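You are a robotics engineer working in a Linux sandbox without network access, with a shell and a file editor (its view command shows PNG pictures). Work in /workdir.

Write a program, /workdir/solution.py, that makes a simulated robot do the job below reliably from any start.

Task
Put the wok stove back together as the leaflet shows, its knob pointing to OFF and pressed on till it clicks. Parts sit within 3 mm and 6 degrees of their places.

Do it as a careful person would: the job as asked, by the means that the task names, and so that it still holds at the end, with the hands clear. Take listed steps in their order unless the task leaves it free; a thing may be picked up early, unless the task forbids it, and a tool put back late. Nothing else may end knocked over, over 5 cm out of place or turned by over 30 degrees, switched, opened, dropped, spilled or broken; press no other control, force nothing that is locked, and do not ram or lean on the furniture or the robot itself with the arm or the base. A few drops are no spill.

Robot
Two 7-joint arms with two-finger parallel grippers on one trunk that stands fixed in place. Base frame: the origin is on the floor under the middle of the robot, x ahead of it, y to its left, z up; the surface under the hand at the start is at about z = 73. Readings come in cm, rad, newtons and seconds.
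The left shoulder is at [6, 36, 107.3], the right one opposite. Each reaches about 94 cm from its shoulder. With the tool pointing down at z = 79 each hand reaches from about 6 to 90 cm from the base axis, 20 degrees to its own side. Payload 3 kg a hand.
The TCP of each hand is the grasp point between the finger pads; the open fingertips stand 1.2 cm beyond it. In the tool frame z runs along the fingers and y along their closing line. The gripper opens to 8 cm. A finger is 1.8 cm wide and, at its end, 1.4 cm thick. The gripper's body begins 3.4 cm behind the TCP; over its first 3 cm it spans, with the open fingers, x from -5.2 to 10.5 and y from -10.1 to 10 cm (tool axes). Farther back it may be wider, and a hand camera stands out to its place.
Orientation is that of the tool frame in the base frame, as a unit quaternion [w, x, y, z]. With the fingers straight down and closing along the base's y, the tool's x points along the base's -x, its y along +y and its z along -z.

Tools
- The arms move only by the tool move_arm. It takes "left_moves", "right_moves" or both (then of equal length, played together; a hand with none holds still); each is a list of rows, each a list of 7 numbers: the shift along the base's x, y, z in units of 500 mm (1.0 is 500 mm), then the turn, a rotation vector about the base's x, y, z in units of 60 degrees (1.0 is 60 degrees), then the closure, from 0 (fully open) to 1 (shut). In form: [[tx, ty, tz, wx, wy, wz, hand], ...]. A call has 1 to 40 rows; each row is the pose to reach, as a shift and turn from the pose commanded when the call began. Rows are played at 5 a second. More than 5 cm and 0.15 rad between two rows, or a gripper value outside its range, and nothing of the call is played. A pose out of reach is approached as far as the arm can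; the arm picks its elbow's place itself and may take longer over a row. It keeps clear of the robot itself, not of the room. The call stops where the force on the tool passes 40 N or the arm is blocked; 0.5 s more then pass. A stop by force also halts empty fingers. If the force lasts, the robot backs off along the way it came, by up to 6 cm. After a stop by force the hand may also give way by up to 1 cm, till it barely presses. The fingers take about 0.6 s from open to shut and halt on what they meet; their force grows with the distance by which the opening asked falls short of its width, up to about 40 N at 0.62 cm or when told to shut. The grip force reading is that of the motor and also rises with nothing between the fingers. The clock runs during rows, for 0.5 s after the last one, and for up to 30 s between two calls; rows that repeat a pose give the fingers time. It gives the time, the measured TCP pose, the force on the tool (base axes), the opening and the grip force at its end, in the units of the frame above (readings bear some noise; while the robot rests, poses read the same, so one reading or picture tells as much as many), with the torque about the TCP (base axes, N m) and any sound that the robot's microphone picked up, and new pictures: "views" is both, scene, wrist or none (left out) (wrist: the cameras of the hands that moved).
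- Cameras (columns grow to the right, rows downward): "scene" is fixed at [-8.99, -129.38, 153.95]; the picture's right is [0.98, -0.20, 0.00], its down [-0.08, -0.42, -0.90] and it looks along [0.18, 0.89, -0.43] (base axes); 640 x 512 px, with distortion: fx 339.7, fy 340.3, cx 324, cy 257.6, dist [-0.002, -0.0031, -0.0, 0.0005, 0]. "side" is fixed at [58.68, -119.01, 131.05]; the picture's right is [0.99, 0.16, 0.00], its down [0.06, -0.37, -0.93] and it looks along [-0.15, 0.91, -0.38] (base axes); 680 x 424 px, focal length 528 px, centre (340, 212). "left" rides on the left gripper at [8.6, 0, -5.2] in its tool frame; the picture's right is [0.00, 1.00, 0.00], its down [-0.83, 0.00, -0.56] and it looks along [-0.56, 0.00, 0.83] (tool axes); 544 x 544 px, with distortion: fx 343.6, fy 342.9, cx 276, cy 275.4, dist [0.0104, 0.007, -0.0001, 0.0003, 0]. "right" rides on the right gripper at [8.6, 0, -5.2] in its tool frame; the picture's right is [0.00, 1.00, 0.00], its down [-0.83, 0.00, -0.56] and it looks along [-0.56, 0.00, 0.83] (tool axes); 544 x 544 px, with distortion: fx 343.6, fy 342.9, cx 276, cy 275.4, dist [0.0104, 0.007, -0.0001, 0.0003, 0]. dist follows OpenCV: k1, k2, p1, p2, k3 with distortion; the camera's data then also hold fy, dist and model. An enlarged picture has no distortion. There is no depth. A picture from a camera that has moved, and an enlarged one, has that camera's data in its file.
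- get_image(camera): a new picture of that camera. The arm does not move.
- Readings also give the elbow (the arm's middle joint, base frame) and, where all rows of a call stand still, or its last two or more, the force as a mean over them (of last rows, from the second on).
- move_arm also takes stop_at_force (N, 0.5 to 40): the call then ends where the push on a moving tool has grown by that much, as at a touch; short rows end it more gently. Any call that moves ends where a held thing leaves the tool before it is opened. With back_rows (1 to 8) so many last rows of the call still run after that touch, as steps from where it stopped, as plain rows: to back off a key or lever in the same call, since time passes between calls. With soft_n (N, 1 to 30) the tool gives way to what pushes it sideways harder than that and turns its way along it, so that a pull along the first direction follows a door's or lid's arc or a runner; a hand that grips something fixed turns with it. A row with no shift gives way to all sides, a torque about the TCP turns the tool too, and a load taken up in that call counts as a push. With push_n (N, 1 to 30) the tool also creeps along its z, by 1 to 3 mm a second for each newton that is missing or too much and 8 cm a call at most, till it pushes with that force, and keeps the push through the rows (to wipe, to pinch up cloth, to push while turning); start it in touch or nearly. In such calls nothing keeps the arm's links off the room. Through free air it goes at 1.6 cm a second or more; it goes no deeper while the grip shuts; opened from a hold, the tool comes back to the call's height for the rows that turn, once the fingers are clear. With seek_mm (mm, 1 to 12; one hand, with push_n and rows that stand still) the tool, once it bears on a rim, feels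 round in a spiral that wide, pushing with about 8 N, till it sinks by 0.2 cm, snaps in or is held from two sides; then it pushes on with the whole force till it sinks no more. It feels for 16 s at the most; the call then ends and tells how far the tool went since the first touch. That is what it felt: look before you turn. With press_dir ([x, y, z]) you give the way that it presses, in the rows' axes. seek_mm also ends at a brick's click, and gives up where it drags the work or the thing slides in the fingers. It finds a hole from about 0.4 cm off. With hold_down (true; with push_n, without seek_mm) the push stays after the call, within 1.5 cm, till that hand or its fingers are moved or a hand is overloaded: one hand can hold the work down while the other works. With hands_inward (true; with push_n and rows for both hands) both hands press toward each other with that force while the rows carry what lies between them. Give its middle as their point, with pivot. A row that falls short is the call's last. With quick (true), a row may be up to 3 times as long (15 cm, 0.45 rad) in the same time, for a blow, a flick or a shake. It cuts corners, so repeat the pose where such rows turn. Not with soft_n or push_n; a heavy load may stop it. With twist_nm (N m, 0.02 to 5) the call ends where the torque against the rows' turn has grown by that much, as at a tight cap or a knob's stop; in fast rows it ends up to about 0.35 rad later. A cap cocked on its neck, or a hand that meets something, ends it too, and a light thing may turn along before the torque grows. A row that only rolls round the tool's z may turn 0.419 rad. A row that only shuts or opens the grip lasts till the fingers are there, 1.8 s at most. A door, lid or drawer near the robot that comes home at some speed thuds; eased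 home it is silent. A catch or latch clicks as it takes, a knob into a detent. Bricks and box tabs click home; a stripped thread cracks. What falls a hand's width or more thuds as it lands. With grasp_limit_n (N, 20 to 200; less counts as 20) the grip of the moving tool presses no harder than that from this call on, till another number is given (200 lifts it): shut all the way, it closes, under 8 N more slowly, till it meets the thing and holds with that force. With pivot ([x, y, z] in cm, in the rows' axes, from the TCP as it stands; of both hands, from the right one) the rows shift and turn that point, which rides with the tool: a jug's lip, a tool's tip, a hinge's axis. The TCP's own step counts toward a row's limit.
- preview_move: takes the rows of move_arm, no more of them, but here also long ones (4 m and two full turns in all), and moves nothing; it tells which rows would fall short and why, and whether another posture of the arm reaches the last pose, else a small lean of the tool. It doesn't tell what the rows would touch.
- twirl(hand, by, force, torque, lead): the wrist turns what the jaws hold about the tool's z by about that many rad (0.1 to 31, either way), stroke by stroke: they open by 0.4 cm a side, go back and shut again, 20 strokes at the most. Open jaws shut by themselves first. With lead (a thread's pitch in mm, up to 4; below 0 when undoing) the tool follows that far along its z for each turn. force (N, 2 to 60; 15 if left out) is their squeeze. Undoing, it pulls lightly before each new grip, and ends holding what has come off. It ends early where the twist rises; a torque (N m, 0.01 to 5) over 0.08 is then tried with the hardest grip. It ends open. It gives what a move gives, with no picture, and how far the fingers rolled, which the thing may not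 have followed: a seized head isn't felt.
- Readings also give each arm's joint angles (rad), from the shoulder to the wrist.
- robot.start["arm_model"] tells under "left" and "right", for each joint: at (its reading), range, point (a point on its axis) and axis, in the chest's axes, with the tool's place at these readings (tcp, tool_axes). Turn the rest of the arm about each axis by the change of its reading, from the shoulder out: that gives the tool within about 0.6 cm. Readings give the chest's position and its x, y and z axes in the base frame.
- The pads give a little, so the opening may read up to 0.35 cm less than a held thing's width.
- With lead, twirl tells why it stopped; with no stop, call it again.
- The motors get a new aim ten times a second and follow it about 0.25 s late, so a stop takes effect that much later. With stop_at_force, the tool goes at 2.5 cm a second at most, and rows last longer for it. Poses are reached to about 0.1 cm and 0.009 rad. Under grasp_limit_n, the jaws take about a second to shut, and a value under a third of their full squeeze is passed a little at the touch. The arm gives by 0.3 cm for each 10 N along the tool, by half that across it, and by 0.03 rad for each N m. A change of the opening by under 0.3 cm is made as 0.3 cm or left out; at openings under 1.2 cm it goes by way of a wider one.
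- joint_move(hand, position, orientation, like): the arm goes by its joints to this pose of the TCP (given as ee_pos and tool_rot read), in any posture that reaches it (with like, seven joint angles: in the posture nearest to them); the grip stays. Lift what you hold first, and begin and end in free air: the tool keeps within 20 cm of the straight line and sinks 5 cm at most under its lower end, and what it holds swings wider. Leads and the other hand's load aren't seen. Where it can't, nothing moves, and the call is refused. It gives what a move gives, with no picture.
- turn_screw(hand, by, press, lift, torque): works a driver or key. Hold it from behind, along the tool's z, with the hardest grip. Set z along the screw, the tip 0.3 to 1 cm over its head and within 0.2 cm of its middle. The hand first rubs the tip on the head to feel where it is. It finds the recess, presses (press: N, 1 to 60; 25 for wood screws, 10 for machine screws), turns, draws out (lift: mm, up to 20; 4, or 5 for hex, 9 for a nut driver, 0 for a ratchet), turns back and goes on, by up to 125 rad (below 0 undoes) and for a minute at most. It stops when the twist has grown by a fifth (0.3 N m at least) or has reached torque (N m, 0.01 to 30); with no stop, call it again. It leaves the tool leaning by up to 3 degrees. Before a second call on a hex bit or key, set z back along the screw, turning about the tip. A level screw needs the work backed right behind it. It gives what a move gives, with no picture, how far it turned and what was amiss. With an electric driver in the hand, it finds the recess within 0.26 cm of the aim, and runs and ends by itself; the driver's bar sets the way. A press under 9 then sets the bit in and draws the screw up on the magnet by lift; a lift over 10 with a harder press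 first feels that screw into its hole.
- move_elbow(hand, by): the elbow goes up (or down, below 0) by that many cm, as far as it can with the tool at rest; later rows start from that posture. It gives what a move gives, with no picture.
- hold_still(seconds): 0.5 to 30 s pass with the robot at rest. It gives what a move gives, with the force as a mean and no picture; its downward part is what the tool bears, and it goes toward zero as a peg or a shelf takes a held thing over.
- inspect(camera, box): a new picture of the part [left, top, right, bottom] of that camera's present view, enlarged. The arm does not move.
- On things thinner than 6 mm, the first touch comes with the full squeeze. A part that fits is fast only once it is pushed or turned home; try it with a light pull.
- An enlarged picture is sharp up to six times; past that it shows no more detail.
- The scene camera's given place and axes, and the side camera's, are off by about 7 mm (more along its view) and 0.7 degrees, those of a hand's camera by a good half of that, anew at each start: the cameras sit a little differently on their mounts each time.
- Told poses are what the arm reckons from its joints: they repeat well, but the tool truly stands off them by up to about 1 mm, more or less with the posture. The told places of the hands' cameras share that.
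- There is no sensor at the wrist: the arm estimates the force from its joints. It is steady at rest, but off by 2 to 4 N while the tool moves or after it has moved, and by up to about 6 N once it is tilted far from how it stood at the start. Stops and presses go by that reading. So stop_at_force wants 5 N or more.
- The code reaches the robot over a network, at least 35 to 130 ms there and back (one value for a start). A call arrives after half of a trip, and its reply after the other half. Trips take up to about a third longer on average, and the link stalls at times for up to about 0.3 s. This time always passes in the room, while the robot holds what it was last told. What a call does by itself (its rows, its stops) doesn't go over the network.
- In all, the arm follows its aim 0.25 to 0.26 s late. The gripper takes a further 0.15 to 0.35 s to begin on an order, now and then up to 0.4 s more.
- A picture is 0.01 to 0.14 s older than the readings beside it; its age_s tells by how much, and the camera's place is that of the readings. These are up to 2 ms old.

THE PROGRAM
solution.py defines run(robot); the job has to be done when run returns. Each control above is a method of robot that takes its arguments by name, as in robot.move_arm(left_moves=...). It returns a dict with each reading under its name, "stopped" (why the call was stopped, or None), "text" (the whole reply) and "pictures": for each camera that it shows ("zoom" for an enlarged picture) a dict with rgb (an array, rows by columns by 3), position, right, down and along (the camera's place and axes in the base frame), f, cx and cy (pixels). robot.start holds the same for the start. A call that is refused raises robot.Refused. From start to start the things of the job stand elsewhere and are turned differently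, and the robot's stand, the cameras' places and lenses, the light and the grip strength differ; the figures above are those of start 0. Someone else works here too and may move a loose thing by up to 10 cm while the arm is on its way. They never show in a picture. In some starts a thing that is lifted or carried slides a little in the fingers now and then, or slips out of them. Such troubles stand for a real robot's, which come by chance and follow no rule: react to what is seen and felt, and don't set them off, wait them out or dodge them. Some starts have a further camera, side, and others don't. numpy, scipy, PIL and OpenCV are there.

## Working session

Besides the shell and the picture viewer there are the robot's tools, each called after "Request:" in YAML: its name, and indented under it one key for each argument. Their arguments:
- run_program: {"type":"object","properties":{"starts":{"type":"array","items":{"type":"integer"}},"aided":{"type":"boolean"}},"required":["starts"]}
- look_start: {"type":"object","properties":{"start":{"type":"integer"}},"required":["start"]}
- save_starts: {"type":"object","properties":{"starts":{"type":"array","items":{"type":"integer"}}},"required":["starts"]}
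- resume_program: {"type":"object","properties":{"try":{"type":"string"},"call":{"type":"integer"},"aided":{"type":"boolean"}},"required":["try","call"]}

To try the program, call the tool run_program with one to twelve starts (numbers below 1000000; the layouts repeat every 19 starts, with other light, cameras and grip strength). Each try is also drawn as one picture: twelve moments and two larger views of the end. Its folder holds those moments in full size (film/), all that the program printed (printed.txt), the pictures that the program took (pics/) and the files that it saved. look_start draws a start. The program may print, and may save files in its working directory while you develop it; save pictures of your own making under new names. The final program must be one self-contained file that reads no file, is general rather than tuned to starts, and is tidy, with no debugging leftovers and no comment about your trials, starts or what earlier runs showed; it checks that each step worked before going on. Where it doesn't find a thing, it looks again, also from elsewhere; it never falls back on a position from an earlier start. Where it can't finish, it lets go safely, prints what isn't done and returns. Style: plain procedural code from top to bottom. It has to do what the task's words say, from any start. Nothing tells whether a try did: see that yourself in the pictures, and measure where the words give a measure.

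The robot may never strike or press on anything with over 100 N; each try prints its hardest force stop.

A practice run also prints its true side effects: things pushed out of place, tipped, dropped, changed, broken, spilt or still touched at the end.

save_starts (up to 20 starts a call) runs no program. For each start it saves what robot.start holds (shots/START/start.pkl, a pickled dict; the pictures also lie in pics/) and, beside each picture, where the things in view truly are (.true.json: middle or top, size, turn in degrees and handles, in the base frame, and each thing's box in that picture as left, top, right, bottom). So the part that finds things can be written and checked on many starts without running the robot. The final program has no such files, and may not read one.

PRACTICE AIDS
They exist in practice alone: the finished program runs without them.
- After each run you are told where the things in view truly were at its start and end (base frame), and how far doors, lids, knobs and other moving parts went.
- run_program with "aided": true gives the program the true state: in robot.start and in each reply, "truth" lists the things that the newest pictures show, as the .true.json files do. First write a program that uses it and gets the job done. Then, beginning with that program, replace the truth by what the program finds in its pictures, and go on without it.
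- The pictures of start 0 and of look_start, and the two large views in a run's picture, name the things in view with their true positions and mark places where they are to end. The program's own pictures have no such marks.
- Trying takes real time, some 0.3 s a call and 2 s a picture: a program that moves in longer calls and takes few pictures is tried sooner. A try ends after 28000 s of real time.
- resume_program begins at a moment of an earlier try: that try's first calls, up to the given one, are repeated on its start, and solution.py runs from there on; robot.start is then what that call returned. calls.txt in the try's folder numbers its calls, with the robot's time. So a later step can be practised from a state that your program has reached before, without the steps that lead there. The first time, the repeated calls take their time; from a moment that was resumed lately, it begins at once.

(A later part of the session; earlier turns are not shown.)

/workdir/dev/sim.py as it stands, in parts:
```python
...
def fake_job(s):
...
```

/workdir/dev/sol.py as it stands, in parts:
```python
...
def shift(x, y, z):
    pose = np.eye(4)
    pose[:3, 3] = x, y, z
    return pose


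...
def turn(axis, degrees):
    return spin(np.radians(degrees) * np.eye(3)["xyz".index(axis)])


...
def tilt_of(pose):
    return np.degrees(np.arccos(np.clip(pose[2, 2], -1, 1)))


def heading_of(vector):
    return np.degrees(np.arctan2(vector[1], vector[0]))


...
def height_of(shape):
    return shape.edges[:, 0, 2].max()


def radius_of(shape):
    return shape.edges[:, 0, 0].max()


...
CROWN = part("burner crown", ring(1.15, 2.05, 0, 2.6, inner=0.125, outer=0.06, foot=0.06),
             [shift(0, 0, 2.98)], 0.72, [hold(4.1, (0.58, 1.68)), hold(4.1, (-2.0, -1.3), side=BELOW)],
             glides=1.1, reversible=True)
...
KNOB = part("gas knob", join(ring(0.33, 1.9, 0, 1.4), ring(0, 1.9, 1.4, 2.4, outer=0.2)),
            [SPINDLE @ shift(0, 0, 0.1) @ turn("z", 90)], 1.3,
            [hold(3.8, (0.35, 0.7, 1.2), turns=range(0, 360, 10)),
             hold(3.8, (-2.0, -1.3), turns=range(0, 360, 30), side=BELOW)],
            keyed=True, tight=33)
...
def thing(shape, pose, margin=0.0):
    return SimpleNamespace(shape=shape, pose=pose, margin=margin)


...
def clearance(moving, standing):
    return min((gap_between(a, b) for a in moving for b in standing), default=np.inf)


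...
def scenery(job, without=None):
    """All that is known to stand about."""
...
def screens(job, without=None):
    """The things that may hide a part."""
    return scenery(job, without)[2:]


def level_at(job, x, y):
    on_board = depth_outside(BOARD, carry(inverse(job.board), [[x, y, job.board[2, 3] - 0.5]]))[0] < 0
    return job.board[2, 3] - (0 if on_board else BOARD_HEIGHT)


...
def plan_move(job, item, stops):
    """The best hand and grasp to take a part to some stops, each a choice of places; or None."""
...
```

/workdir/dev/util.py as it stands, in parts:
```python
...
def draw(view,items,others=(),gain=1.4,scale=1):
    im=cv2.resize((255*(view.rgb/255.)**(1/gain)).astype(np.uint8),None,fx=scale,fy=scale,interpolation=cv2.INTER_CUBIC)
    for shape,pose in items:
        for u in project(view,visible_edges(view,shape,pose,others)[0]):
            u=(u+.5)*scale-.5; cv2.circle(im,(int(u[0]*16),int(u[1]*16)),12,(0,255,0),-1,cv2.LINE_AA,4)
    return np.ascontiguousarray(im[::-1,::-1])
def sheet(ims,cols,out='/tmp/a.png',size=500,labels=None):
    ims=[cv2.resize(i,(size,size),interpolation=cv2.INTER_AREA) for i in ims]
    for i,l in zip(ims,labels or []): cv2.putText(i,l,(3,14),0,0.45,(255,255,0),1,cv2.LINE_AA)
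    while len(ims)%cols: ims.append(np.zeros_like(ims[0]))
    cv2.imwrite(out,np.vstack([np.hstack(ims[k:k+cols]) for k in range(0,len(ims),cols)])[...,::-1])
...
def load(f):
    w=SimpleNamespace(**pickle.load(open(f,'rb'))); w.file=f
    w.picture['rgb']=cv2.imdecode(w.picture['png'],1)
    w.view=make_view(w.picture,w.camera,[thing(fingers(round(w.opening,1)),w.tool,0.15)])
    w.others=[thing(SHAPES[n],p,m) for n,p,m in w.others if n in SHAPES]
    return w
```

```bash
cd /workdir/dev && cat debug.py | head -120; cat odd.py; for s in 124 130; do echo == $s; grep -n -i -B6 -A4 "stop" ../runs/051_start$s/log.txt | cut -c1-220 | head -70; done
```

```text
import pickle,time,functools
np.set_printoptions(precision=2,suppress=True,linewidth=190)
DBG=SimpleNamespace(n=0,calls=0,job=None,clock=0,save=True,force=0)
_LOG=open('log.txt','w')
def _say(*a): print('[%d %.0fs]'%(DBG.calls,DBG.clock),*a,file=_LOG,flush=True)
def _p(P): return 'None' if P is None else '%s t%.1f h%.1f'%(P[:3,3],tilt_of(P),heading_of(P[:3,0]))
def _draw(view,items,name):
    im=(255*(view.rgb/255.)**(1/1.3)).astype(np.uint8)
    for shape,pose,others in items:
        for u in project(view,visible_edges(view,shape,pose,others)[0]):
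            cv2.circle(im,(int(u[0]*16),int(u[1]*16)),12,(0,255,0),-1,cv2.LINE_AA,4)
    cv2.imwrite('d%03d_%s.jpg'%(DBG.calls,name.replace(' ','_')),im[::-1,::-1,::-1])
_NAMES={id(v):k for k,v in list(globals().items()) if k.isupper() and hasattr(v,'edges')}
_NAMES.update({id(k.shape):k.name for k in LEAFLET_ORDER})
def _keep(view,name,guess,pose,others,**k):
    p=view.raw[0]; q={a:p[a] for a in('f','cx','cy')}; q['png']=cv2.imencode('.png',p['rgb'])[1]
    arm=DBG.arm
    pickle.dump(dict(picture=q,camera=view.camera,tool=arm.tool,opening=arm.opening,hand=arm.hand,name=name,guess=guess,pose=pose,held=arm.load is not None,
        others=[(_NAMES.get(id(o.shape)),o.pose,o.margin) for o in others],**k),open('v%03d_%s.pkl'%(DBG.calls,name.replace(' ','_')),'wb'))
def _wrap(name):
    def deco(f):
        old=globals()[name]
        globals()[name]=lambda *a,**k: f(old,*a,**k)
    return deco
class _Robot:
    def __init__(s,r): s.r=r; s.start=r.start; s.Refused=r.Refused
    def __getattr__(s,n):
        f=getattr(s.r,n)
        def g(**k):
            r=f(**k); DBG.calls+=1; DBG.clock=r.get('clock',DBG.clock)
            if r.get('stopped') : _say('STOP',r['stopped'],{h:r[h+'_force'] for h in HANDS if h+'_moves' in k})
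            for key in r:
                if 'out of reach' in key: _say('SHORT',key[:5],str(r[key])[:120])
                if 'sound' in key or 'hear' in key: _say('SOUND',key,r[key])
            return r
        return g
@_wrap('run')
def _(old,robot): t=time.process_time(); old(_Robot(robot)); _say('cpu',round(time.process_time()-t))
@_wrap('make_view')
def _(old,picture,camera,in_front):
    v=old(picture,camera,in_front); v.raw=(picture,camera,in_front[0].pose); return v
@_wrap('look')
def _(old,arm,*a,**k): DBG.arm=arm; return old(arm,*a,**k)
@_wrap('polish')
def _(old,*a,**k):
    r=old(*a,**k); DBG.scores.append(round(r[1],2)); DBG.poses.append(r); return r
def _m(old,view,kind,guess,others,*a,**k):
    DBG.scores=[]; DBG.poses=[]; r=old(view,kind,guess,others,*a)
    if k: others=[]
    if not DBG.poses:
        Q=guess if r is None else r; DBG.poses=[(Q,0)]; DBG.scores=[round(fit([view],kind.shape,Q,others,FINE[3:])[1],2)]
    P=best_of(DBG.poses)[0] if r is None else r
    _say('  measure',kind.name,DBG.scores,'OK' if r is not None else 'NO',_p(P),'moved',(P-guess)[:3,3],'%.1fdeg'%tilt_of(inverse(guess)@P))
    _keep(view,kind.name,guess,P,others,standing=not k.get('held'),score=max(DBG.scores))
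    _draw(view,[(kind.shape,P,others)],kind.name)
    return r
_wrap('measure')(_m)
_wrap('measure_held')(lambda *a: _m(*a,held=True))
@_wrap('feel_plate')
def _(old,job,arm): z=job.stove[2,3]; old(job,arm); _say('rise %.2f'%(job.stove[2,3]-z))
@_wrap('refit_stove')
def _(old,view,pose,others,*a):
    r=old(view,pose,others,*a)
    if others: _keep(view,'stove',pose,r[0],others)
    if others: _say('  stove %.2f'%r[1],_p(r[0]),'moved',(r[0]-pose)[:3,3]); _draw(view,[(STOVE,r[0],others)],'stove')
    return r
@_wrap('calibrate')
def _(old,job,arm): DBG.job=job; old(job,arm); _say('calibrated',arm.hand,_p(job.stove),arm.mount_error[:3,3])
@_wrap('survey')
def _(old,job,station): _say('survey',station); old(job,station); _say('missing',[i.kind.name for i in job.items if i.pose is None])
@_wrap('plan_move')
def _(old,job,item,seat,*a):
    t=time.process_time(); r=old(job,item,seat,*a)
    if r is None: _say('plan',item.kind.name,None)
    else:
        P=item.pose@r.grasp
        _say('plan',item.kind.name,r.arm.hand,'w%.1f'%r.width,'cost %.1f yaw %.0f lean %.0f'%(r.cost,yaw_of(r.arm,P),180-tilt_of(r.grasp)),r.grasp[:3,3],'reach %.1f (%.1fs)'%(spare_reach(r.arm,P),time.process_time()-t))
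    return r
@_wrap('pick_up')
def _(old,job,item,*a):
    r=old(job,item,*a); _say('PICKED' if r else 'PICK FAILED',item.kind.name,r and r.opening); return r
@_wrap('lower')
def _(old,arm,goal,*a):
    r=old(arm,goal,*a); _say('lower short %.2f'%r,'off',(inverse(goal@arm.load.pose)@arm.tool@arm.load.pose)[:3,3],'yaw %.0f reach %.1f'%(yaw_of(arm,goal),spare_reach(arm,goal))); return r
@_wrap('press')
def _(old,arm,goal,*a):
    DBG.trace=[]; r=old(arm,goal,*a); _say('press',' '.join('%s%s'%((t-goal)[:3,3],f) for t,f in DBG.trace[-3:]),len(DBG.trace)); return r
DBG.trace=[]
@_wrap('play')
def _(old,arm,*a,**k):
    o=arm.opening
    try: r=old(arm,*a,**k)
    except Dropped: _say('DROPPED at',_p(arm.tool),'picked at',DBG.picked); raise
    DBG.trace.append((arm.tool,arm.force))
    if arm.load is None: DBG.picked=arm.tool[:3,3]
    if arm.load is not None and abs(o-arm.opening)>0.06 and arm.asked==0: _say('OPENING CHANGED',o,arm.opening,_p(arm.tool))
    return r
@_wrap('is_seated')
def _(old,job,item,*a):
    r=old(job,item,*a); _say('SEATED' if r else 'NOT SEATED',item.kind.name,_p(inverse(job.stove@item.seat)@item.pose)); return r
def _note(name):
    @_wrap(name)
    def _(old,*a,**k):
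        _say('BEGIN',name); r=old(*a,**k); _say('END',name,r); return r
for _n in('make_room','check_rings','unwind','stand_on_board','set_aside','hook_and_drag','drag_out','press_with_tips','nudge','dislodge','push_along'): _note(_n)
@_wrap('hand_over')
def _(old,job,arm,stops): _say('BEGIN hand_over',arm.hand); r=old(job,arm,stops); _say('END hand_over',r.hand); return r
@_wrap('rummage')
def _(old,job,item,*station):
    DBG.wide=True; DBG.item=item; t=time.process_time(); old(job,item,*station); DBG.wide=False; _say('END rummage',item.kind.name,np.array(station),_p(item.pose),'%.0fs'%(time.process_time()-t))
@_wrap('view_from')
def _(old,job,station):
    arm,view=old(job,station)
    if getattr(DBG,'wide',0): _keep(view,'wide '+DBG.item.kind.name,None,None,scenery(job),station=station,stove=job.stove,board=job.board)
    return arm,view
import sys,glob,re,numpy as np
for d in sorted(glob.glob('/workdir/runs/%s*'%sys.argv[1])):
    L=(open(d+'/printed.txt').read()+open(d+'/log.txt').read()).split('\n'); s=int(d.split('start')[1]); print('==',d[14:],'layout',s%19,L[-2][:40] if len(L)>1 else '')
    started=False; nos=0
    for l in L:
        if ' plan ' in l: started=True
        show=False
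        if not l.startswith('['): show=bool(l.strip())
        elif any(k in l for k in('STOP','FAILED','NOT SEATED','None','CHANGED','DROPPED','SHORT','END ')): show=True
        elif 'SOUND' in l: show='snap' not in l
        elif started and 'survey' in l: show=True
        elif started and ' measure ' in l:
            m=np.array(re.search(r'moved \[(.*?)\]',l).group(1).split(),float); deg=float(re.search(r'([\d.]+)deg',l).group(1))
            show=' NO ' in l or np.linalg.norm(m)>0.7 or deg>3
        elif ' stove ' in l: show=float(l.split('stove ')[1][:4])<0.56
        elif 'lower short' in l: show=abs(float(l.split('short ')[1].split()[0]))>0.15
        elif ' plan ' in l: show=float(l.split('cost ')[1].split()[0])>9
        if show: print('  ',l.replace('stopped in row','row').replace('the force on the tool changed by as much as was asked; the commanded pose now lies on the row\'s line, as far along as the tool got','force')[:190])
    if not any('snap' in l for l in L): print('   !! no snap')
== 124
31-[82 153s] PICKED drip pan 0.48
32-[85 158s]   measure drip pan [0.66] OK [73.92  3.21 84.84] t0.3 h2.2 moved [-0.15  0.04  0.02] 0.3deg
33-[86 158s]   stove 0.76 [74.15  3.12 81.24] t0.0 h0.0 moved [0.07 0.02 0.  ]
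34-[89 164s]   measure drip pan [0.64] OK [74.2   3.16 83.79] t0.6 h2.3 moved [ 0.04  0.   -0.01] 0.5deg
35-[90 164s]   stove 0.75 [74.15  3.13 81.24] t0.0 h0.0 moved [0.07 0.04 0.  ]
36-[92 171s] lower short 0.04 off [-0.    0.07  0.07] yaw 17 reach 9.9
37:[93 172s] STOP stopped in row 3 (left hand): the force on the tool passed its limit at 40 N (the readings are from after the stop); the commanded pose is now the measured one {'left': [1.5, -0.2, 1.1]}
38-[98 179s]   measure drip pan [0.69, 0.68] OK [74.11  3.16 81.32] t0.5 h0.5 moved [-0.08  0.04  0.24] 0.5deg
39-[98 179s] SEATED drip pan [-0.04  0.03  0.08] t0.5 h0.5
40-[98 179s] plan burner base right w2.2 cost 1.6 yaw 30 lean 10 [ 0.   -0.    4.44] reach 4.1 (0.2s)
41-[98 179s] plan burner base right w2.2 cost 1.6 yaw 30 lean 10 [ 0.   -0.    4.44] reach 4.1 (0.2s)
--
168-[398 653s]   measure gas knob [0.79] OK [ 54.41 -34.86  73.73] t25.1 h80.9 moved [-0.07  0.11 -0.06] 0.7deg
169-[402 660s] PICKED gas knob 3.81
170-[406 667s]   measure gas knob [0.82] OK [61.18  3.1  84.64] t0.7 h89.4 moved [0.04 0.06 0.  ] 0.2deg
171-[407 667s]   stove 0.70 [74.15  3.12 81.24] t0.0 h0.2 moved [ 0.03  0.03 -0.  ]
172-[410 671s]   measure gas knob [0.78] OK [61.1   3.07 83.63] t0.3 h91.2 moved [-0.04 -0.01  0.02] 0.0deg
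173-[411 671s]   stove 0.74 [74.13  3.13 81.24] t0.0 h0.2 moved [ 0.    0.05 -0.  ]
174:[417 679s] STOP stopped in row 8 (right hand): the force on the tool changed by as much as was asked; the commanded pose now lies on the row's line, as far along as the tool got {'right': [1.3, -0.9, 1.9]}
175:[418 682s] STOP stopped in row 5 (right hand): it sank and bears again, or is held from two sides; the commanded pose is now the measured one {'right': [1.4, 0.8, 4.1]}
176-[423 687s] SOUND heard snap
177-[424 688s] press [-0.07  0.    0.01][-8.4 -4.6 22. ] [-0.11  0.   -0.1 ][-11.9  -6.7  24.5] [-0.11  0.01 -0.1 ][-4.7 -3.3  5.5] 6
178-[424 688s] lower short -0.10 off [ 0.01  0.1  -0.1 ] yaw 180 reach 13.1
179-[429 695s]   measure gas knob [0.83] OK [61.06  3.1  81.24] t0.5 h90.6 moved [0.04 0.01 0.  ] 1.1deg
== 130
92-[224 362s]   measure centre cap [0.76] OK [ 49.55 -25.08  73.73] t34.8 h-0.5 moved [0.03 0.01 0.01] 0.0deg
93-[228 369s] PICKED centre cap 4.59
94-[231 375s]   measure centre cap [0.72] OK [69.24 -2.34 88.76] t0.5 h-0.7 moved [ 0.14 -0.11 -0.01] 0.4deg
95-[232 375s]   stove 0.76 [69.19 -2.11 81.19] t0.0 h0.1 moved [ 0.06  0.   -0.  ]
96-[235 379s]   measure centre cap [0.68] OK [69.22 -2.11 87.8 ] t0.1 h-0.6 moved [ 0.01  0.04 -0.03] 0.0deg
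97-[236 379s]   stove 0.72 [69.18 -2.11 81.19] t0.0 h0.1 moved [ 0.05  0.   -0.  ]
98:[254 399s] STOP stopped in row 2 (right hand): the force on the tool passed its limit at 51 N (the readings are from after the stop); the commanded pose is now the measured one {'right': [-0.3, -1.3, 0.6]}
99-[254 399s] press [ 0.02  0.01 -0.04][-2.5 -0.4 25.4] [ 0.03  0.01 -0.03][-0.3 -0.4 26.4] [-0.02 -0.03 -0.03][-0.3 -1.3  0.6] 12
100-[254 399s] lower short -0.03 off [-0.02 -0.02 -0.03] yaw 179 reach 9.0
101-[259 405s]   measure centre cap [0.84] OK [69.26 -2.17 86.09] t0.4 h-0.4 moved [ 0.11 -0.04  0.04] 0.5deg
102-[259 405s] SEATED centre cap [ 0.09 -0.06  0.02] t0.4 h-0.5
```

```bash
cd /workdir/runs && for d in 036* 045* 046* 048* 049* 051*; do awk -v d=$d '/PICKED/{k=$4" "$5} /DROPPED/{print d, k, $0}' $d/log.txt | cut -c1-170; done; echo; cat 036*/log.txt 045*/log.txt 046*/log.txt 048*/log.txt 049*/log.txt 051*/log.txt | grep PICKED | awk '{print $4,$5}' | sort | uniq -c; cat ../dev/droptest.py; cat ../dev/sim.py
```

```text
046_start100 centre cap [237 418s] DROPPED at [58.69  5.26 87.03] t157.3 h179.1 picked at [58.69  5.2  75.28]
046_start100 centre cap [276 531s] DROPPED at [79.7  24.24 86.51] t156.0 h29.2 picked at [ 40.84 -40.46 107.68]
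046_start101 ring cap [172 291s] DROPPED at [ 66.03 -25.74  90.17] t179.8 h-133.8 picked at [ 65.72 -27.74  75.69]
046_start102 burner crown [203 328s] DROPPED at [ 71.32 -17.52  87.95] t179.9 h-104.8 picked at [ 71.34 -17.44  76.  ]
046_start106 gas knob [426 726s] DROPPED at [52.31 -9.42 94.16] t130.3 h-92.9 picked at [ 48.27 -28.06  75.69]
046_start96 drip pan [82 147s] DROPPED at [79.14 40.98 86.56] t179.8 h179.3 picked at [79.99 45.95 75.95]
046_start96 centre cap [305 506s] DROPPED at [64.71 22.33 84.73] t150.2 h179.9 picked at [64.78 22.35 82.22]
046_start96 wok support [320 532s] DROPPED at [64.7  22.46 91.86] t150.0 h179.7 picked at [64.74 22.43 82.26]
049_start110 gas knob [405 655s] DROPPED at [ 54.25 -26.65  89.02] t179.2 h-171.9 picked at [ 54.33 -26.62  75.73]
049_start113 flame ring [143 244s] DROPPED at [ 76.4  -38.38  91.24] t168.2 h179.0 picked at [ 76.52 -38.71  76.91]
049_start114 gas knob [403 654s] DROPPED at [ 45.82 -24.06  85.13] t179.4 h175.4 picked at [ 45.88 -24.07  74.6 ]
049_start116 ring cap [187 318s] DROPPED at [ 66.22 -22.5   78.53] t180.0 h-105.0 picked at [ 66.26 -22.53  76.1 ]
049_start117 drip pan [111 195s] DROPPED at [ 77.86 -22.48  81.01] t180.0 h-179.1 picked at [ 77.76 -22.47  78.48]
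049_start117 gas knob [413 673s] DROPPED at [ 53.39 -27.78  90.19] t179.6 h-89.8 picked at [ 53.26 -28.95  75.73]
049_start118 burner base [114 201s] DROPPED at [ 77.62 -22.09  90.86] t179.9 h-179.5 picked at [ 77.75 -22.49  78.5 ]
049_start120 flame ring [133 234s] DROPPED at [ 78.54 -22.94  90.58] t179.7 h-134.7 picked at [ 79.71 -27.41  76.06]
049_start120 wok support [324 537s] DROPPED at [76.35 16.54 93.83] t170.6 h-144.2 picked at [64.66 33.56 81.32]
051_start129 flame ring [144 250s] DROPPED at [ 76.29 -33.03  89.42] t179.7 h-179.9 picked at [ 76.34 -32.99  76.2 ]
051_start129 wok support [424 690s] DROPPED at [ 54.37 -26.51  78.35] t179.5 h-171.2 picked at [ 54.38 -26.53  75.82]

     40 burner base
     40 burner crown
     42 centre cap
     40 drip pan
     42 flame ring
     40 gas knob
     40 ring cap
    151 wok support
DBG.dropped=set()
def _truth(r,name):
    for t in (r.get('truth') or []):
        if t.get('name')==name: return t['centre'],t.get('tilt')
@_wrap('travel')
def _(old,arm,goal,standing):
    global play
    if not arm.load or arm.load.item.kind is SUPPORT or arm.load.item.kind.name in DBG.dropped or any(not i.seated for i in DBG.job.items[:DBG.job.items.index(arm.load.item)]): return old(arm,goal,standing)
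    item=arm.load.item; DBG.dropped.add(item.kind.name)
    rng=DBG.rng=getattr(DBG,'rng',None) or np.random.default_rng(int(1e5*DBG.job.stove[0,3])%10000)
    real=play; got=[]
    play=lambda a,p,**k: (got or got.extend(p),True)[1]
    aim=arm.aim; old(arm,goal,standing); play=real; arm.aim=aim
    far=[np.linalg.norm((p-goal)[:2,3]) for p in got]; want=rng.uniform(0,min(far[0],26))
    k=max(int(np.argmin(abs(np.array(far)-want)))-2,0); got=got[:k+5]
    if k>12: play(arm,got[:k-5]); got=got[k-5:]; k=5
    rows=[[*(p-arm.aim)[:3,3]/50,*rotation_of(p@inverse(arm.aim))/np.radians(60),1 if i<k else 1-(arm.load.width+.5)/8] for i,p in enumerate(got)]
    r=arm.robot.move_arm(**{arm.hand+'_moves':np.array(rows).tolist()}); arm.tool=tool_pose(r,arm.hand); arm.aim=arm.tool if r['stopped'] else got[-1]; arm.load=None
    grip(arm,0); item.pose,item.last_seen,item.astray=None,got[min(k+2,len(got)-1)],True
    _say('DROPPED on purpose',item.kind.name,item.last_seen[:3,3])
    raise Dropped
@_wrap('assemble')
def _(old,job):
    if SKIP: job.spare=[i for i in job.items if i.kind is SUPPORT]; [setattr(i,'seated',True) or setattr(i,'seat',inverse(job.stove)@(i.pose if i.pose is not None else shift(0,0,0))) for i in job.spare]
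    old(job)
SKIP=True
from util import *
KINDS={k.name:k for k in LEAFLET_ORDER}
def truth(s): return json.load(open('/workdir/shots/%d/pics/000_scene.true.json'%(s%19)))['things']
class R: pass
def fake_job(s):
    r=R(); r.start=pickle.load(open('/workdir/shots/%d/start.pkl'%s,'rb'))
    T=truth(s); st=[t for t in T if t['name']=='wok stove'][0]
    stove=shift(st['centre'][0]+1.2,st['centre'][1],81.2)
    items=[]; holders=[]
    for kind in LEAFLET_ORDER:
        ts=[t for t in T if t['name']==kind.name]
        for seat,t in zip(kind.seats,ts):
            c=np.array(t['centre']); h=kind.shape.edges[:,0,2].max()
            P=shift(c[0]+(1.2 if kind is SUPPORT else 0),c[1],c[2]-h/2)
            if t['tilt']>2:
                b=board_under(stove); d=c-b[:3,3]
                ax=np.array([0,np.sign(d[0]),0]) if abs(d[0])-17>abs(d[1])-40 else np.array([-np.sign(d[1]),0,0])
                P=spin_at(c,np.radians(t['tilt'])*ax)@P
            if kind is KNOB: P=P@turn('z',t['yaw']+180)
            if kind is SUPPORT: holders.append(P)
            items.append(SimpleNamespace(kind=kind,seat=seat,pose=P,seated=False,astray=False,last_seen=P,failed_grasps=[]))
    return SimpleNamespace(arms=[make_arm(r,h) for h in('right','left')],stove=stove,board=board_under(stove),holders=holders,giving_hand=[],failed_grasps=[],items=items)
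if __name__=='__main__':
    for s in range(19):
        print(s,' | '.join('%s %s%s'%(t['name'].replace('wok ','').replace('burner ','')[:6],','.join('%.0f'%v for v in t['centre'][:2]),' t%d'%t['tilt'] if t['tilt'] else '') for t in truth(s) if 'leaf' not in t['name'] and 'tray' not in t['name'] and 'board' not in t['name']))
```

```bash
cd /workdir/runs && for d in 046_start106 049_start110 049_start114 049_start117 051_start129; do echo == $d; awk '/DROPPED/{c=1} c' $d/log.txt | grep -A14 "DROPPED" | tail -15 | grep -E "END rummage|plan|hand_over|PICK" | cut -c1-150| head -5; done; echo; grep -n -E "gas knob|dislodge|push_along|make_room|STOP" 062_start21/log.txt | tail -40 | cut -c1-170
```

```text
== 046_start106
[433 738s] END rummage gas knob [ 52.31  -9.42 170.   -30.  ] [ 51.53 -11.93  74.1 ] t0.3 h24.0 4s
[433 738s] plan gas knob left w3.8 cost 0.2 yaw 14 lean 0 [0.   0.   1.55] reach 13.7 (0.2s)
[433 738s] plan gas knob right w3.8 cost 2.0 yaw 104 lean 10 [ 0.   -0.    1.69] reach 26.9 (2.1s)
[436 747s] plan gas knob right w3.8 cost 1.9 yaw 104 lean 10 [-0.    0.    1.69] reach 26.9 (2.0s)
[443 762s] PICKED gas knob 3.72
== 049_start110
[412 669s] END rummage gas knob [ 54.25 -26.65 170.   -30.  ] [ 54.   -26.4   74.03] t0.1 h98.9 3s
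[412 669s] plan gas knob right w3.8 cost 0.4 yaw 159 lean 0 [ 0.   -0.    1.55] reach 30.3 (0.1s)
[412 669s] plan gas knob right w3.8 cost 1.5 yaw 9 lean 0 [ 0.   -0.    1.55] reach 30.3 (0.7s)
[416 678s] plan gas knob right w3.8 cost 0.3 yaw 9 lean 0 [ 0.   -0.    1.55] reach 30.3 (0.5s)
[423 691s] PICKED gas knob 3.81
== 049_start114
[410 668s] END rummage gas knob [ 45.82 -24.06 170.   -30.  ] [ 46.74 -23.95  72.91] t0.2 h-71.8 3s
[410 668s] plan gas knob right w3.8 cost 0.1 yaw 168 lean 0 [0.   0.   1.55] reach 36.1 (0.3s)
[410 668s] plan gas knob right w3.8 cost 2.6 yaw 18 lean 0 [0.   0.   1.55] reach 36.1 (1.7s)
[414 679s] plan gas knob right w3.8 cost 1.5 yaw 18 lean 0 [-0.    0.    1.55] reach 36.2 (0.9s)
[421 692s] PICKED gas knob 3.8
== 049_start117
[420 685s] END rummage gas knob [ 53.39 -27.78 170.   -30.  ] [ 53.2  -28.89  74.01] t0.2 h-173.9 3s
[420 685s] plan gas knob right w3.8 cost 1.0 yaw 166 lean 0 [0.  0.  1.9] reach 31.5 (0.7s)
[420 685s] plan gas knob right w3.8 cost 2.1 yaw 96 lean 0 [0.  0.  1.9] reach 31.5 (1.1s)
[423 693s] plan gas knob right w3.8 cost 0.6 yaw 96 lean 0 [ 0.   -0.    1.55] reach 31.5 (0.5s)
[430 704s] PICKED gas knob 3.8
== 051_start129
[431 704s] END rummage gas knob [ 54.37 -26.51 170.   -30.  ] [ 54.29 -26.49  74.12] t0.2 h99.2 4s
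[431 704s] plan gas knob right w3.8 cost 0.0 yaw 169 lean 0 [ 0.   -0.    1.55] reach 30.1 (0.2s)
[431 704s] plan gas knob right w3.8 cost 1.1 yaw 9 lean 0 [ 0.   -0.    1.55] reach 30.1 (0.7s)
[435 714s] plan gas knob right w3.8 cost 0.1 yaw 9 lean 0 [-0.    0.    1.55] reach 30.2 (0.5s)
[442 727s] PICKED gas knob 3.81

441:[752 1570s]   measure gas knob [0.3, 0.36, 0.25] NO [75.9   6.39 82.17] t91.1 h48.6 moved [ 1.48  0.16 -0.17] 36.8deg
442:[753 1570s]   measure gas knob [0.27, 0.28, 0.26] NO [75.88  3.57 81.53] t91.8 h-34.9 moved [-0.78  0.56 -0.03] 35.5deg
443:[754 1570s]   measure gas knob [0.24, 0.26, 0.27] NO [63.49  5.44 85.1 ] t155.5 h140.2 moved [-0.77 -0.82  1.83] 176.8deg
444:[758 1580s]   measure gas knob [0.33, 0.55, 0.57] OK [66.53  3.07 84.53] t120.0 h-82.1 moved [-1.08 -1.3   0.02] 23.8deg
445:[760 1584s]   measure gas knob [0.42, 0.44, 0.4] NO [65.56  2.32 83.91] t104.3 h-101.1 moved [-0.97 -0.75 -0.62] 18.4deg
446:[761 1584s]   measure gas knob [0.39, 0.39, 0.36] NO [75.28 -1.14 83.09] t60.5 h-178.9 moved [ 0.22 -1.09 -0.18] 8.8deg
447:[762 1584s]   measure gas knob [0.22, 0.6, 0.5] OK [68.96  5.68 86.29] t76.9 h-89.9 moved [ 1.18 -1.31  0.54] 31.6deg
448:[764 1587s]   measure gas knob [0.48, 0.55, 0.62] OK [66.62  3.03 86.51] t91.7 h-129.9 moved [-2.35 -2.65  0.22] 159.2deg
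449:[765 1587s]   measure gas knob [0.25, 0.58, 0.36] OK [76.24 -0.41 88.49] t121.9 h5.4 moved [-0.29 -0.19  1.58] 30.0deg
450:[765 1587s] END rummage gas knob [80 12] None 9s
451:[769 1594s]   measure gas knob [0.2, 0.27, 0.16] NO [58.22 25.16 72.46] t66.0 h11.4 moved [-0.87  1.91  0.4 ] 56.1deg
452:[770 1594s]   measure gas knob [0.33, 0.62, 0.57] OK [60.52  4.5  82.32] t115.9 h-117.5 moved [-0.19  0.72 -0.3 ] 38.6deg
453:[771 1594s]   measure gas knob [0.24, 0.67, 0.58] OK [61.    5.86 84.97] t115.9 h-140.3 moved [0.08 0.96 0.26] 37.6deg
454:[773 1600s]   measure gas knob [0.44, 0.34, 0.39] NO [61.12  5.37 85.18] t105.7 h-136.8 moved [ 0.12 -0.48  0.21] 10.2deg
455:[774 1600s]   measure gas knob [0.19, 0.26, 0.12] NO [58.42 16.83 76.11] t154.4 h51.0 moved [-1.55 -0.56 -0.22] 39.2deg
456:[778 1607s]   measure gas knob [0.36, 0.42, 0.38] NO [59.66 17.09 73.31] t15.3 h-96.8 moved [ 0.26 -0.38 -0.87] 4.3deg
457:[779 1607s]   measure gas knob [0.33, 0.51, 0.52] OK [67.98  6.23 86.49] t108.7 h-135.4 moved [ 2.24 -0.75 -1.55] 41.2deg
458:[780 1607s]   measure gas knob [0.32, 0.47, 0.47] NO [69.48  6.81 82.97] t60.2 h-138.6 moved [ 1.67  2.06 -1.09] 156.5deg
459:[781 1607s]   measure gas knob [0.34, 0.48, 0.0] NO [67.6   6.05 88.28] t137.1 h-133.8 moved [ 0.72 -0.56  0.73] 33.2deg
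460:[781 1607s] END rummage gas knob [66 22] None 9s
461:[785 1618s]   measure gas knob [0.28, 0.35, 0.54] OK [59.76 24.34 77.84] t108.3 h-171.7 moved [ 0.93 -1.03  2.45] 135.7deg
462:[787 1622s]   measure gas knob [0.25, 0.32, 0.33] NO [61.72 25.76 77.47] t88.1 h154.5 moved [ 1.96  1.42 -0.37] 148.8deg
463:[788 1622s]   measure gas knob [0.26, 0.27, 0.22] NO [60.27 27.05 74.94] t86.6 h161.0 moved [ 0.84 -0.39  0.88] 47.6deg
464:[789 1622s]   measure gas knob [0.27, 0.33, 0.41] NO [60.62 23.69 76.52] t82.5 h-151.3 moved [ 1.63  1.26 -0.76] 150.4deg
465:[790 1622s]   measure gas knob [0.26, 0.24, 0.17] NO [58.89 28.87 76.25] t155.7 h-141.5 moved [-0.22  0.13 -0.63] 10.3deg
466:[794 1630s]   measure gas knob [0.25, 0.37, 0.28] NO [62.9  32.41 74.18] t88.4 h-124.5 moved [ 2.06 -1.29 -0.82] 13.0deg
467:[795 1630s]   measure gas knob [0.19, 0.47, 0.45] NO [59.85 38.43 76.4 ] t83.3 h-134.6 moved [0.78 0.79 0.45] 43.6deg
468:[796 1630s]   measure gas knob [0.24, 0.3, 0.31] NO [57.64 36.1  79.78] t111.0 h-121.2 moved [ 0.01 -1.76  2.43] 142.6deg
469:[797 1630s]   measure gas knob [0.31, 0.48, 0.0] NO [61.51 27.21 76.35] t119.4 h150.2 moved [ 2.56 -1.53  0.28] 31.5deg
470:[797 1630s] END rummage gas knob [48 38] None 8s
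471:[801 1641s]   measure gas knob [0.27, 0.71, 0.0] OK [59.51 32.04 75.71] t90.1 h-138.0 moved [-0.46 -1.1  -1.08] 37.0deg
472:[803 1645s]   measure gas knob [0.14, 0.3, 0.25] NO [60.87 33.33 75.14] t91.9 h-18.5 moved [ 1.36  1.29 -0.57] 21.5deg
473:[804 1645s]   measure gas knob [0.2, 0.31, 0.24] NO [58.19 35.52 74.72] t67.1 h-38.8 moved [-1.    1.36  0.21] 36.0deg
474:[805 1645s]   measure gas knob [0.2, 0.27, 0.28] NO [59.63 33.68 76.7 ] t119.9 h-148.4 moved [-2.05 -2.4   1.2 ] 135.0deg
475:[806 1645s]   measure gas knob [0.09, 0.22, 0.17] NO [82.94 61.62 75.18] t34.8 h-174.7 moved [-1.63  0.85  0.51] 12.3deg
476:[810 1654s]   measure gas knob [0.3, 0.4, 0.47] NO [59.99 34.91 75.92] t82.9 h-161.9 moved [ 0.42  1.28 -1.19] 124.9deg
477:[811 1654s]   measure gas knob [0.33, 0.0, 0.35] NO [60.07 32.02 74.57] t76.3 h50.5 moved [ 0.59 -2.84 -1.56] 160.9deg
478:[812 1654s]   measure gas knob [0.25, 0.61, 0.72] OK [59.11 37.8  82.02] t106.2 h-19.5 moved [0.35 0.5  6.1 ] 144.2deg
479:[813 1654s]   measure gas knob [0.22, 0.28, 0.25] NO [60.68 34.49 74.93] t34.4 h-87.3 moved [ 1.27 -2.05  0.02] 22.6deg
480:[813 1654s] END rummage gas knob [72 45] None 9s
```

```bash
cd /workdir/dev && cat util.py | head -40; cat > t50.py <<'EOF'
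from sim import *
import sys,time
rng=np.random.default_rng(1)
for kind in (KNOB,CROWN):
  ok=0;n=0;miss=[]
  for k in range(24):
    job=fake_job(int(rng.integers(19)))
    item=[i for i in job.items if i.kind is kind][0]
    for i in job.items[:job.items.index(item)]: i.seated=True
    h,r=height_of(kind.shape),radius_of(kind.shape)
    while True:
        x,y=rng.uniform(45,84),rng.uniform(-42,42)
        if k%2: 
            d=rng.choice(3); g=rng.uniform(1.3,3.5)
            x,y=(job.stove[:2,3]+[(-15.7-g,rng.uniform(-13,13)),(rng.uniform(-15,10),12.9+g),(rng.uniform(-15,10),-12.9-g)][d])
        item.pose=shift(x,y,level_at(job,x,y)+r)@turn('z',rng.uniform(0,360))@turn('y',90)@turn('z',rng.uniform(0,360))@shift(0,0,-h/2)
        if clearance([thing(kind.shape,item.pose)],scenery(job,item))>-0.1 and clearance([thing(kind.shape,item.pose)],screens(job,item))>0: break
    t=time.time(); p=plan_move(job,item,[])
    n+=1; ok+=p is not None
    print(kind.name,k%2,np.round([x,y]),'axis %.0f'%heading_of(item.pose[:3,2]),None if p is None else '%s w%.1f cost %.1f lean %.0f'%(p.arm.hand,p.width,p.cost,180-tilt_of(p.grasp)),'%.1fs'%(time.time()-t))
  print(kind.name,ok,n)
EOF
OMP_NUM_THREADS=1 python3 t50.py
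```

```text
import sys,pickle,json,glob,time; sys.path.insert(0,'/workdir/dev')
import numpy as np, cv2
from sol import *
import sol
np.set_printoptions(precision=2,suppress=True,linewidth=150)
def undist(p):
    if 'dist' not in p: return p
    K=np.array([[p['f'],0,p['cx']-.5],[0,p.get('fy',p['f']),p['cy']-.5],[0,0,1]]); K2=K.copy(); K2[1,1]=p['f']
    q={k:v for k,v in p.items() if k not in('dist','fy')}; q['rgb']=cv2.undistort(p['rgb'],K,np.array(p['dist']),None,K2); return q
MOUNT=shift(8.6,0,-5.2); MOUNT[:3,:3]=np.array([[0,1,0],[-0.8266,0,-0.5628],[-0.5628,0,0.8266]]).T
def mkview(p,err=np.eye(4),opening=8):
    c=told_camera(p); return make_view(undist(p),c@err,[thing(fingers(opening),c@inverse(MOUNT),0.3)])
def calmat(f):
    p=pickle.load(open(f,'rb')); return shift(p['tx'],p['ty'],p['tz'])@spin([-p['rx'],-p['ry'],-p['rz']])
def draw(view,items,others=(),gain=1.4,scale=1):
    im=cv2.resize((255*(view.rgb/255.)**(1/gain)).astype(np.uint8),None,fx=scale,fy=scale,interpolation=cv2.INTER_CUBIC)
    for shape,pose in items:
        for u in project(view,visible_edges(view,shape,pose,others)[0]):
            u=(u+.5)*scale-.5; cv2.circle(im,(int(u[0]*16),int(u[1]*16)),12,(0,255,0),-1,cv2.LINE_AA,4)
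    return np.ascontiguousarray(im[::-1,::-1])
def sheet(ims,cols,out='/tmp/a.png',size=500,labels=None):
    ims=[cv2.resize(i,(size,size),interpolation=cv2.INTER_AREA) for i in ims]
    for i,l in zip(ims,labels or []): cv2.putText(i,l,(3,14),0,0.45,(255,255,0),1,cv2.LINE_AA)
    while len(ims)%cols: ims.append(np.zeros_like(ims[0]))
    cv2.imwrite(out,np.vstack([np.hstack(ims[k:k+cols]) for k in range(0,len(ims),cols)])[...,::-1])
SHAPES={k:v for k,v in vars(sol).items() if k.isupper() and hasattr(v,'edges')}; SHAPES.update({k.name:k.shape for k in LEAFLET_ORDER})
KINDS={k.name:k for k in LEAFLET_ORDER}
def load(f):
    w=SimpleNamespace(**pickle.load(open(f,'rb'))); w.file=f
    w.picture['rgb']=cv2.imdecode(w.picture['png'],1)
    w.view=make_view(w.picture,w.camera,[thing(fingers(round(w.opening,1)),w.tool,0.15)])
    w.others=[thing(SHAPES[n],p,m) for n,p,m in w.others if n in SHAPES]
    return w
gas knob 0 [ 82. -30.] axis -18 None 1.2s
gas knob 1 [51. -4.] axis 119 None 5.4s
gas knob 0 [ 53. -20.] axis -90 None 4.8s
gas knob 1 [61. 24.] axis -11 None 2.1s
gas knob 0 [47.  2.] axis 165 right w3.8 cost 6.8 lean 40 4.1s
gas knob 1 [74. 14.] axis 29 None 2.0s
gas knob 0 [70. 18.] axis -59 None 2.0s
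gas knob 1 [ 76. -18.] axis 152 None 4.9s
gas knob 0 [46. 15.] axis -29 right w3.8 cost 7.5 lean 140 5.1s
gas knob 1 [ 56. -18.] axis -63 right w3.8 cost 8.6 lean 40 4.2s
gas knob 0 [ 45. -20.] axis 152 right w3.8 cost 6.7 lean 40 3.7s
gas knob 1 [56.  1.] axis -68 None 5.1s
gas knob 0 [ 66. -26.] axis -1 right w3.8 cost 6.9 lean 140 1.2s
gas knob 1 [50.  3.] axis 152 right w3.8 cost 7.6 lean 30 4.1s
gas knob 0 [ 56. -16.] axis 113 right w3.8 cost 6.2 lean 140 4.1s
gas knob 1 [50.  1.] axis -180 right w3.8 cost 6.5 lean 30 2.9s
gas knob 0 [ 64. -24.] axis 48 None 2.4s
gas knob 1 [ 74. -12.] axis 106 right w3.8 cost 7.1 lean 140 3.2s
gas knob 0 [ 74. -26.] axis 141 None 3.0s
gas knob 1 [ 62. -18.] axis 142 None 5.3s
gas knob 0 [53. 41.] axis -87 left w3.8 cost 7.7 lean 50 3.1s
gas knob 1 [66. 13.] axis 103 None 3.9s
gas knob 0 [53. 34.] axis 6 None 3.8s
gas knob 1 [51.  6.] axis -86 None 5.8s
gas knob 10 24
burner crown 0 [69. 30.] axis -96 None 2.4s
burner crown 1 [78. 13.] axis -176 None 2.1s
burner crown 0 [ 73. -19.] axis 48 None 1.1s
burner crown 1 [51.  1.] axis -113 None 3.5s
burner crown 0 [ 46. -35.] axis 78 right w4.1 cost 7.8 lean 140 2.9s
burner crown 1 [56. -1.] axis 30 left w4.1 cost 9.9 lean 150 2.8s
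burner crown 0 [76. 35.] axis -119 left w4.1 cost 7.9 lean 50 1.3s
burner crown 1 [78. 24.] axis -88 left w4.1 cost 15.1 lean 140 1.4s
burner crown 0 [ 51. -19.] axis -162 right w4.1 cost 7.1 lean 40 2.0s
burner crown 1 [75. 14.] axis 139 None 1.0s
burner crown 0 [ 68. -37.] axis 19 right w4.1 cost 5.1 lean 130 0.7s
burner crown 1 [51. -3.] axis 25 left w4.1 cost 7.3 lean 150 2.3s
burner crown 0 [56. 27.] axis -91 None 3.3s
burner crown 1 [71. -8.] axis -172 None 2.1s
burner crown 0 [53. 23.] axis 100 None 3.5s
burner crown 1 [56. -0.] axis 13 left w4.1 cost 6.4 lean 150 1.4s
burner crown 0 [47. 28.] axis -67 None 3.4s
burner crown 1 [64. 13.] axis 73 None 3.0s
burner crown 0 [ 62. -32.] axis -12 right w4.1 cost 5.8 lean 40 1.5s
burner crown 1 [55. 15.] axis 139 left w4.1 cost 6.5 lean 50 1.7s
burner crown 0 [82. 39.] axis -127 left w4.1 cost 12.6 lean 40 1.1s
burner crown 1 [ 78. -17.] axis 61 None 1.2s
burner crown 0 [ 49. -24.] axis -3 right w4.1 cost 6.9 lean 140 2.5s
burner crown 1 [72. 13.] axis -175 None 2.0s
burner crown 12 24
```

```bash
cd /workdir/runs && awk '/DROPPED on purpose gas knob/{c=1} c' 062_start21/log.txt | head -40 | cut -c1-170; grep -n "truly, at the end" -A1 062_start21/*.txt | cut -c1-1200; ls 062_start21 | grep -v "^[dv][0-9]"
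```

```text
[564 1241s] DROPPED on purpose gas knob [ 50.41 -23.31  85.47]
[569 1248s]   measure gas knob [0.29, 0.32, 0.23] NO [ 44.96 -22.85  75.59] t83.9 h-51.6 moved [-1.81  0.02  0.42] 42.8deg
[570 1248s]   measure gas knob [0.28, 0.65, 0.79] OK [ 49.23 -23.    74.9 ] t89.6 h-98.8 moved [ 2.56 -1.22  0.53] 133.8deg
[572 1253s]   measure gas knob [0.9, 0.61] OK [ 49.18 -23.04  74.67] t88.9 h-101.3 moved [-0.04 -0.04 -0.22] 0.7deg
[572 1253s] END rummage gas knob [ 50.41 -23.31] [ 49.18 -23.04  74.67] t88.9 h-101.3 4s
[572 1253s] plan gas knob None
[572 1253s] BEGIN make_room
[572 1253s] BEGIN dislodge
[572 1253s] BEGIN push_along
[579 1276s] END push_along None
[579 1276s] END dislodge None
[579 1276s] END make_room None
[582 1280s]   measure gas knob [0.28, 0.3, 0.3] NO [ 47.7  -27.48  73.66] t36.0 h18.1 moved [ 0.54  0.24 -0.85] 11.2deg
[583 1280s]   measure gas knob [0.37, 0.34, 0.3] NO [ 48.12 -26.53  76.48] t133.1 h92.1 moved [ 0.12  0.02 -0.17] 6.1deg
[584 1280s]   measure gas knob [0.26, 0.5, 0.58] OK [ 48.05 -27.25  76.63] t91.2 h93.9 moved [-0.48  0.27  1.22] 132.6deg
[586 1286s]   measure gas knob [0.49, 0.64, 0.6] OK [ 47.61 -27.05  77.38] t96.1 h116.4 moved [-0.43  0.2   0.75] 12.6deg
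[587 1286s]   measure gas knob [0.33, 0.42, 0.45] NO [ 48.81 -26.45  76.22] t77.2 h-46.8 moved [-0.24  2.07  1.53] 161.2deg
[591 1293s]   measure gas knob [0.79, 0.51] OK [ 50.18 -27.27  74.25] t83.9 h-175.5 moved [-0.27  0.02  0.78] 2.3deg
[592 1293s]   measure gas knob [0.47, 0.51, 0.79] OK [ 50.18 -27.27  74.25] t83.9 h169.4 moved [1.98 0.39 0.36] 176.7deg
[593 1293s]   measure gas knob [0.3, 0.31, 0.34] NO [ 48.65 -27.53  76.04] t162.6 h109.0 moved [-0.55  0.28  1.8 ] 172.0deg
[594 1293s]   measure gas knob [0.36, 0.47, 0.49] NO [ 50.28 -27.6   73.02] t110.9 h1.3 moved [ 3.98  0.37 -0.21] 160.9deg
[594 1293s] END rummage gas knob [ 49.18 -23.04] None 9s
[594 1293s] survey (48, -38, 0, -25)
[597 1300s]   measure gas knob [0.29, 0.28, 0.31] NO [ 48.77 -27.81  76.05] t164.4 h-1.8 moved [-0.16  0.09  1.81] 164.4deg
[598 1300s]   measure gas knob [0.33, 0.33, 0.37] NO [ 86.69 -30.37  76.84] t163.5 h-0.4 moved [-0.5  -0.19  2.61] 163.5deg
[598 1300s] missing ['gas knob']
[598 1300s] survey (66, -22, 0, -15)
[601 1305s]   measure gas knob [0.23, 0.32, 0.32] NO [ 49.22 -27.93  75.44] t140.6 h7.8 moved [ 0.06 -0.78  1.2 ] 140.6deg
[602 1305s]   measure gas knob [0.4, 0.83, 0.68] NO [ 94.97 -19.43  73.58] t44.8 h1.5 moved [0.1  0.67 0.55] 44.8deg
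[603 1305s]   measure gas knob [0.51, 0.51, 0.45] NO [ 89.79 -30.06  73.98] t6.8 h-0.0 moved [-0.57  0.3   0.95] 6.8deg
[603 1305s] missing ['gas knob']
[603 1305s] survey (42, 1, 0, -30)
[608 1316s]   measure gas knob [0.33, 0.38, 0.44] NO [ 48.8  -27.68  75.68] t151.3 h0.3 moved [ 0.53 -1.45  1.44] 151.3deg
[608 1316s] missing ['gas knob']
[608 1316s] survey (64, -1, 0, -15)
[614 1328s]   measure gas knob [0.29, 0.34, 0.26] NO [ 47.8  -27.38  74.01] t38.1 h-0.2 moved [-1.47 -0.64 -0.22] 38.1deg
[615 1328s]   measure gas knob [0.27, 0.5, 0.42] NO [ 86.23 -18.81  74.5 ] t33.3 h5.6 moved [1.   0.47 0.26] 33.3deg
[615 1328s] missing ['gas knob']
[615 1328s] survey (72, -45, 60, -15)
[619 1336s]   measure gas knob [0.33, 0.47, 0.44] NO [ 87.88 -42.95  74.82] t37.6 h1.9 moved [0.47 0.47 0.59] 37.6deg
calls.txt
film
film.png
log.txt
pics
printed.txt
solution.py
```

```bash
cd /workdir/dev && python3 - <<'EOF'
from util import *
ims=[];lab=[]
for n in (570,572,584,586,591,592):
    w=load(glob.glob('/workdir/runs/062_start21/v%d_*.pkl'%n)[0]); ims.append(draw(w.view,[(KNOB.shape,w.pose)],w.others,1.6)); lab.append('%d %s'%(n,w.pose[:3,3]))
    print(n,w.camera[:3,3],np.linalg.norm(w.camera[:3,3]-w.pose[:3,3]),w.picture['f'])
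sheet(ims,3,size=420,labels=lab)
EOF
```

```text
570 [ 53.93 -23.86 120.52] 45.87061383925394 2049.4
572 [ 50.94 -15.8  120.52] 46.443536448055646 2056.8
584 [ 52.76 -23.49 120.49] 44.26463623106432 2073.4
586 [ 49.73 -15.43 120.51] 44.712817691608535 2075.3
591 [ 34.41 -28.56 117.98] 46.50018548741525 2071.5
592 [ 34.41 -28.56 117.98] 46.506397283152765 2049.4
```

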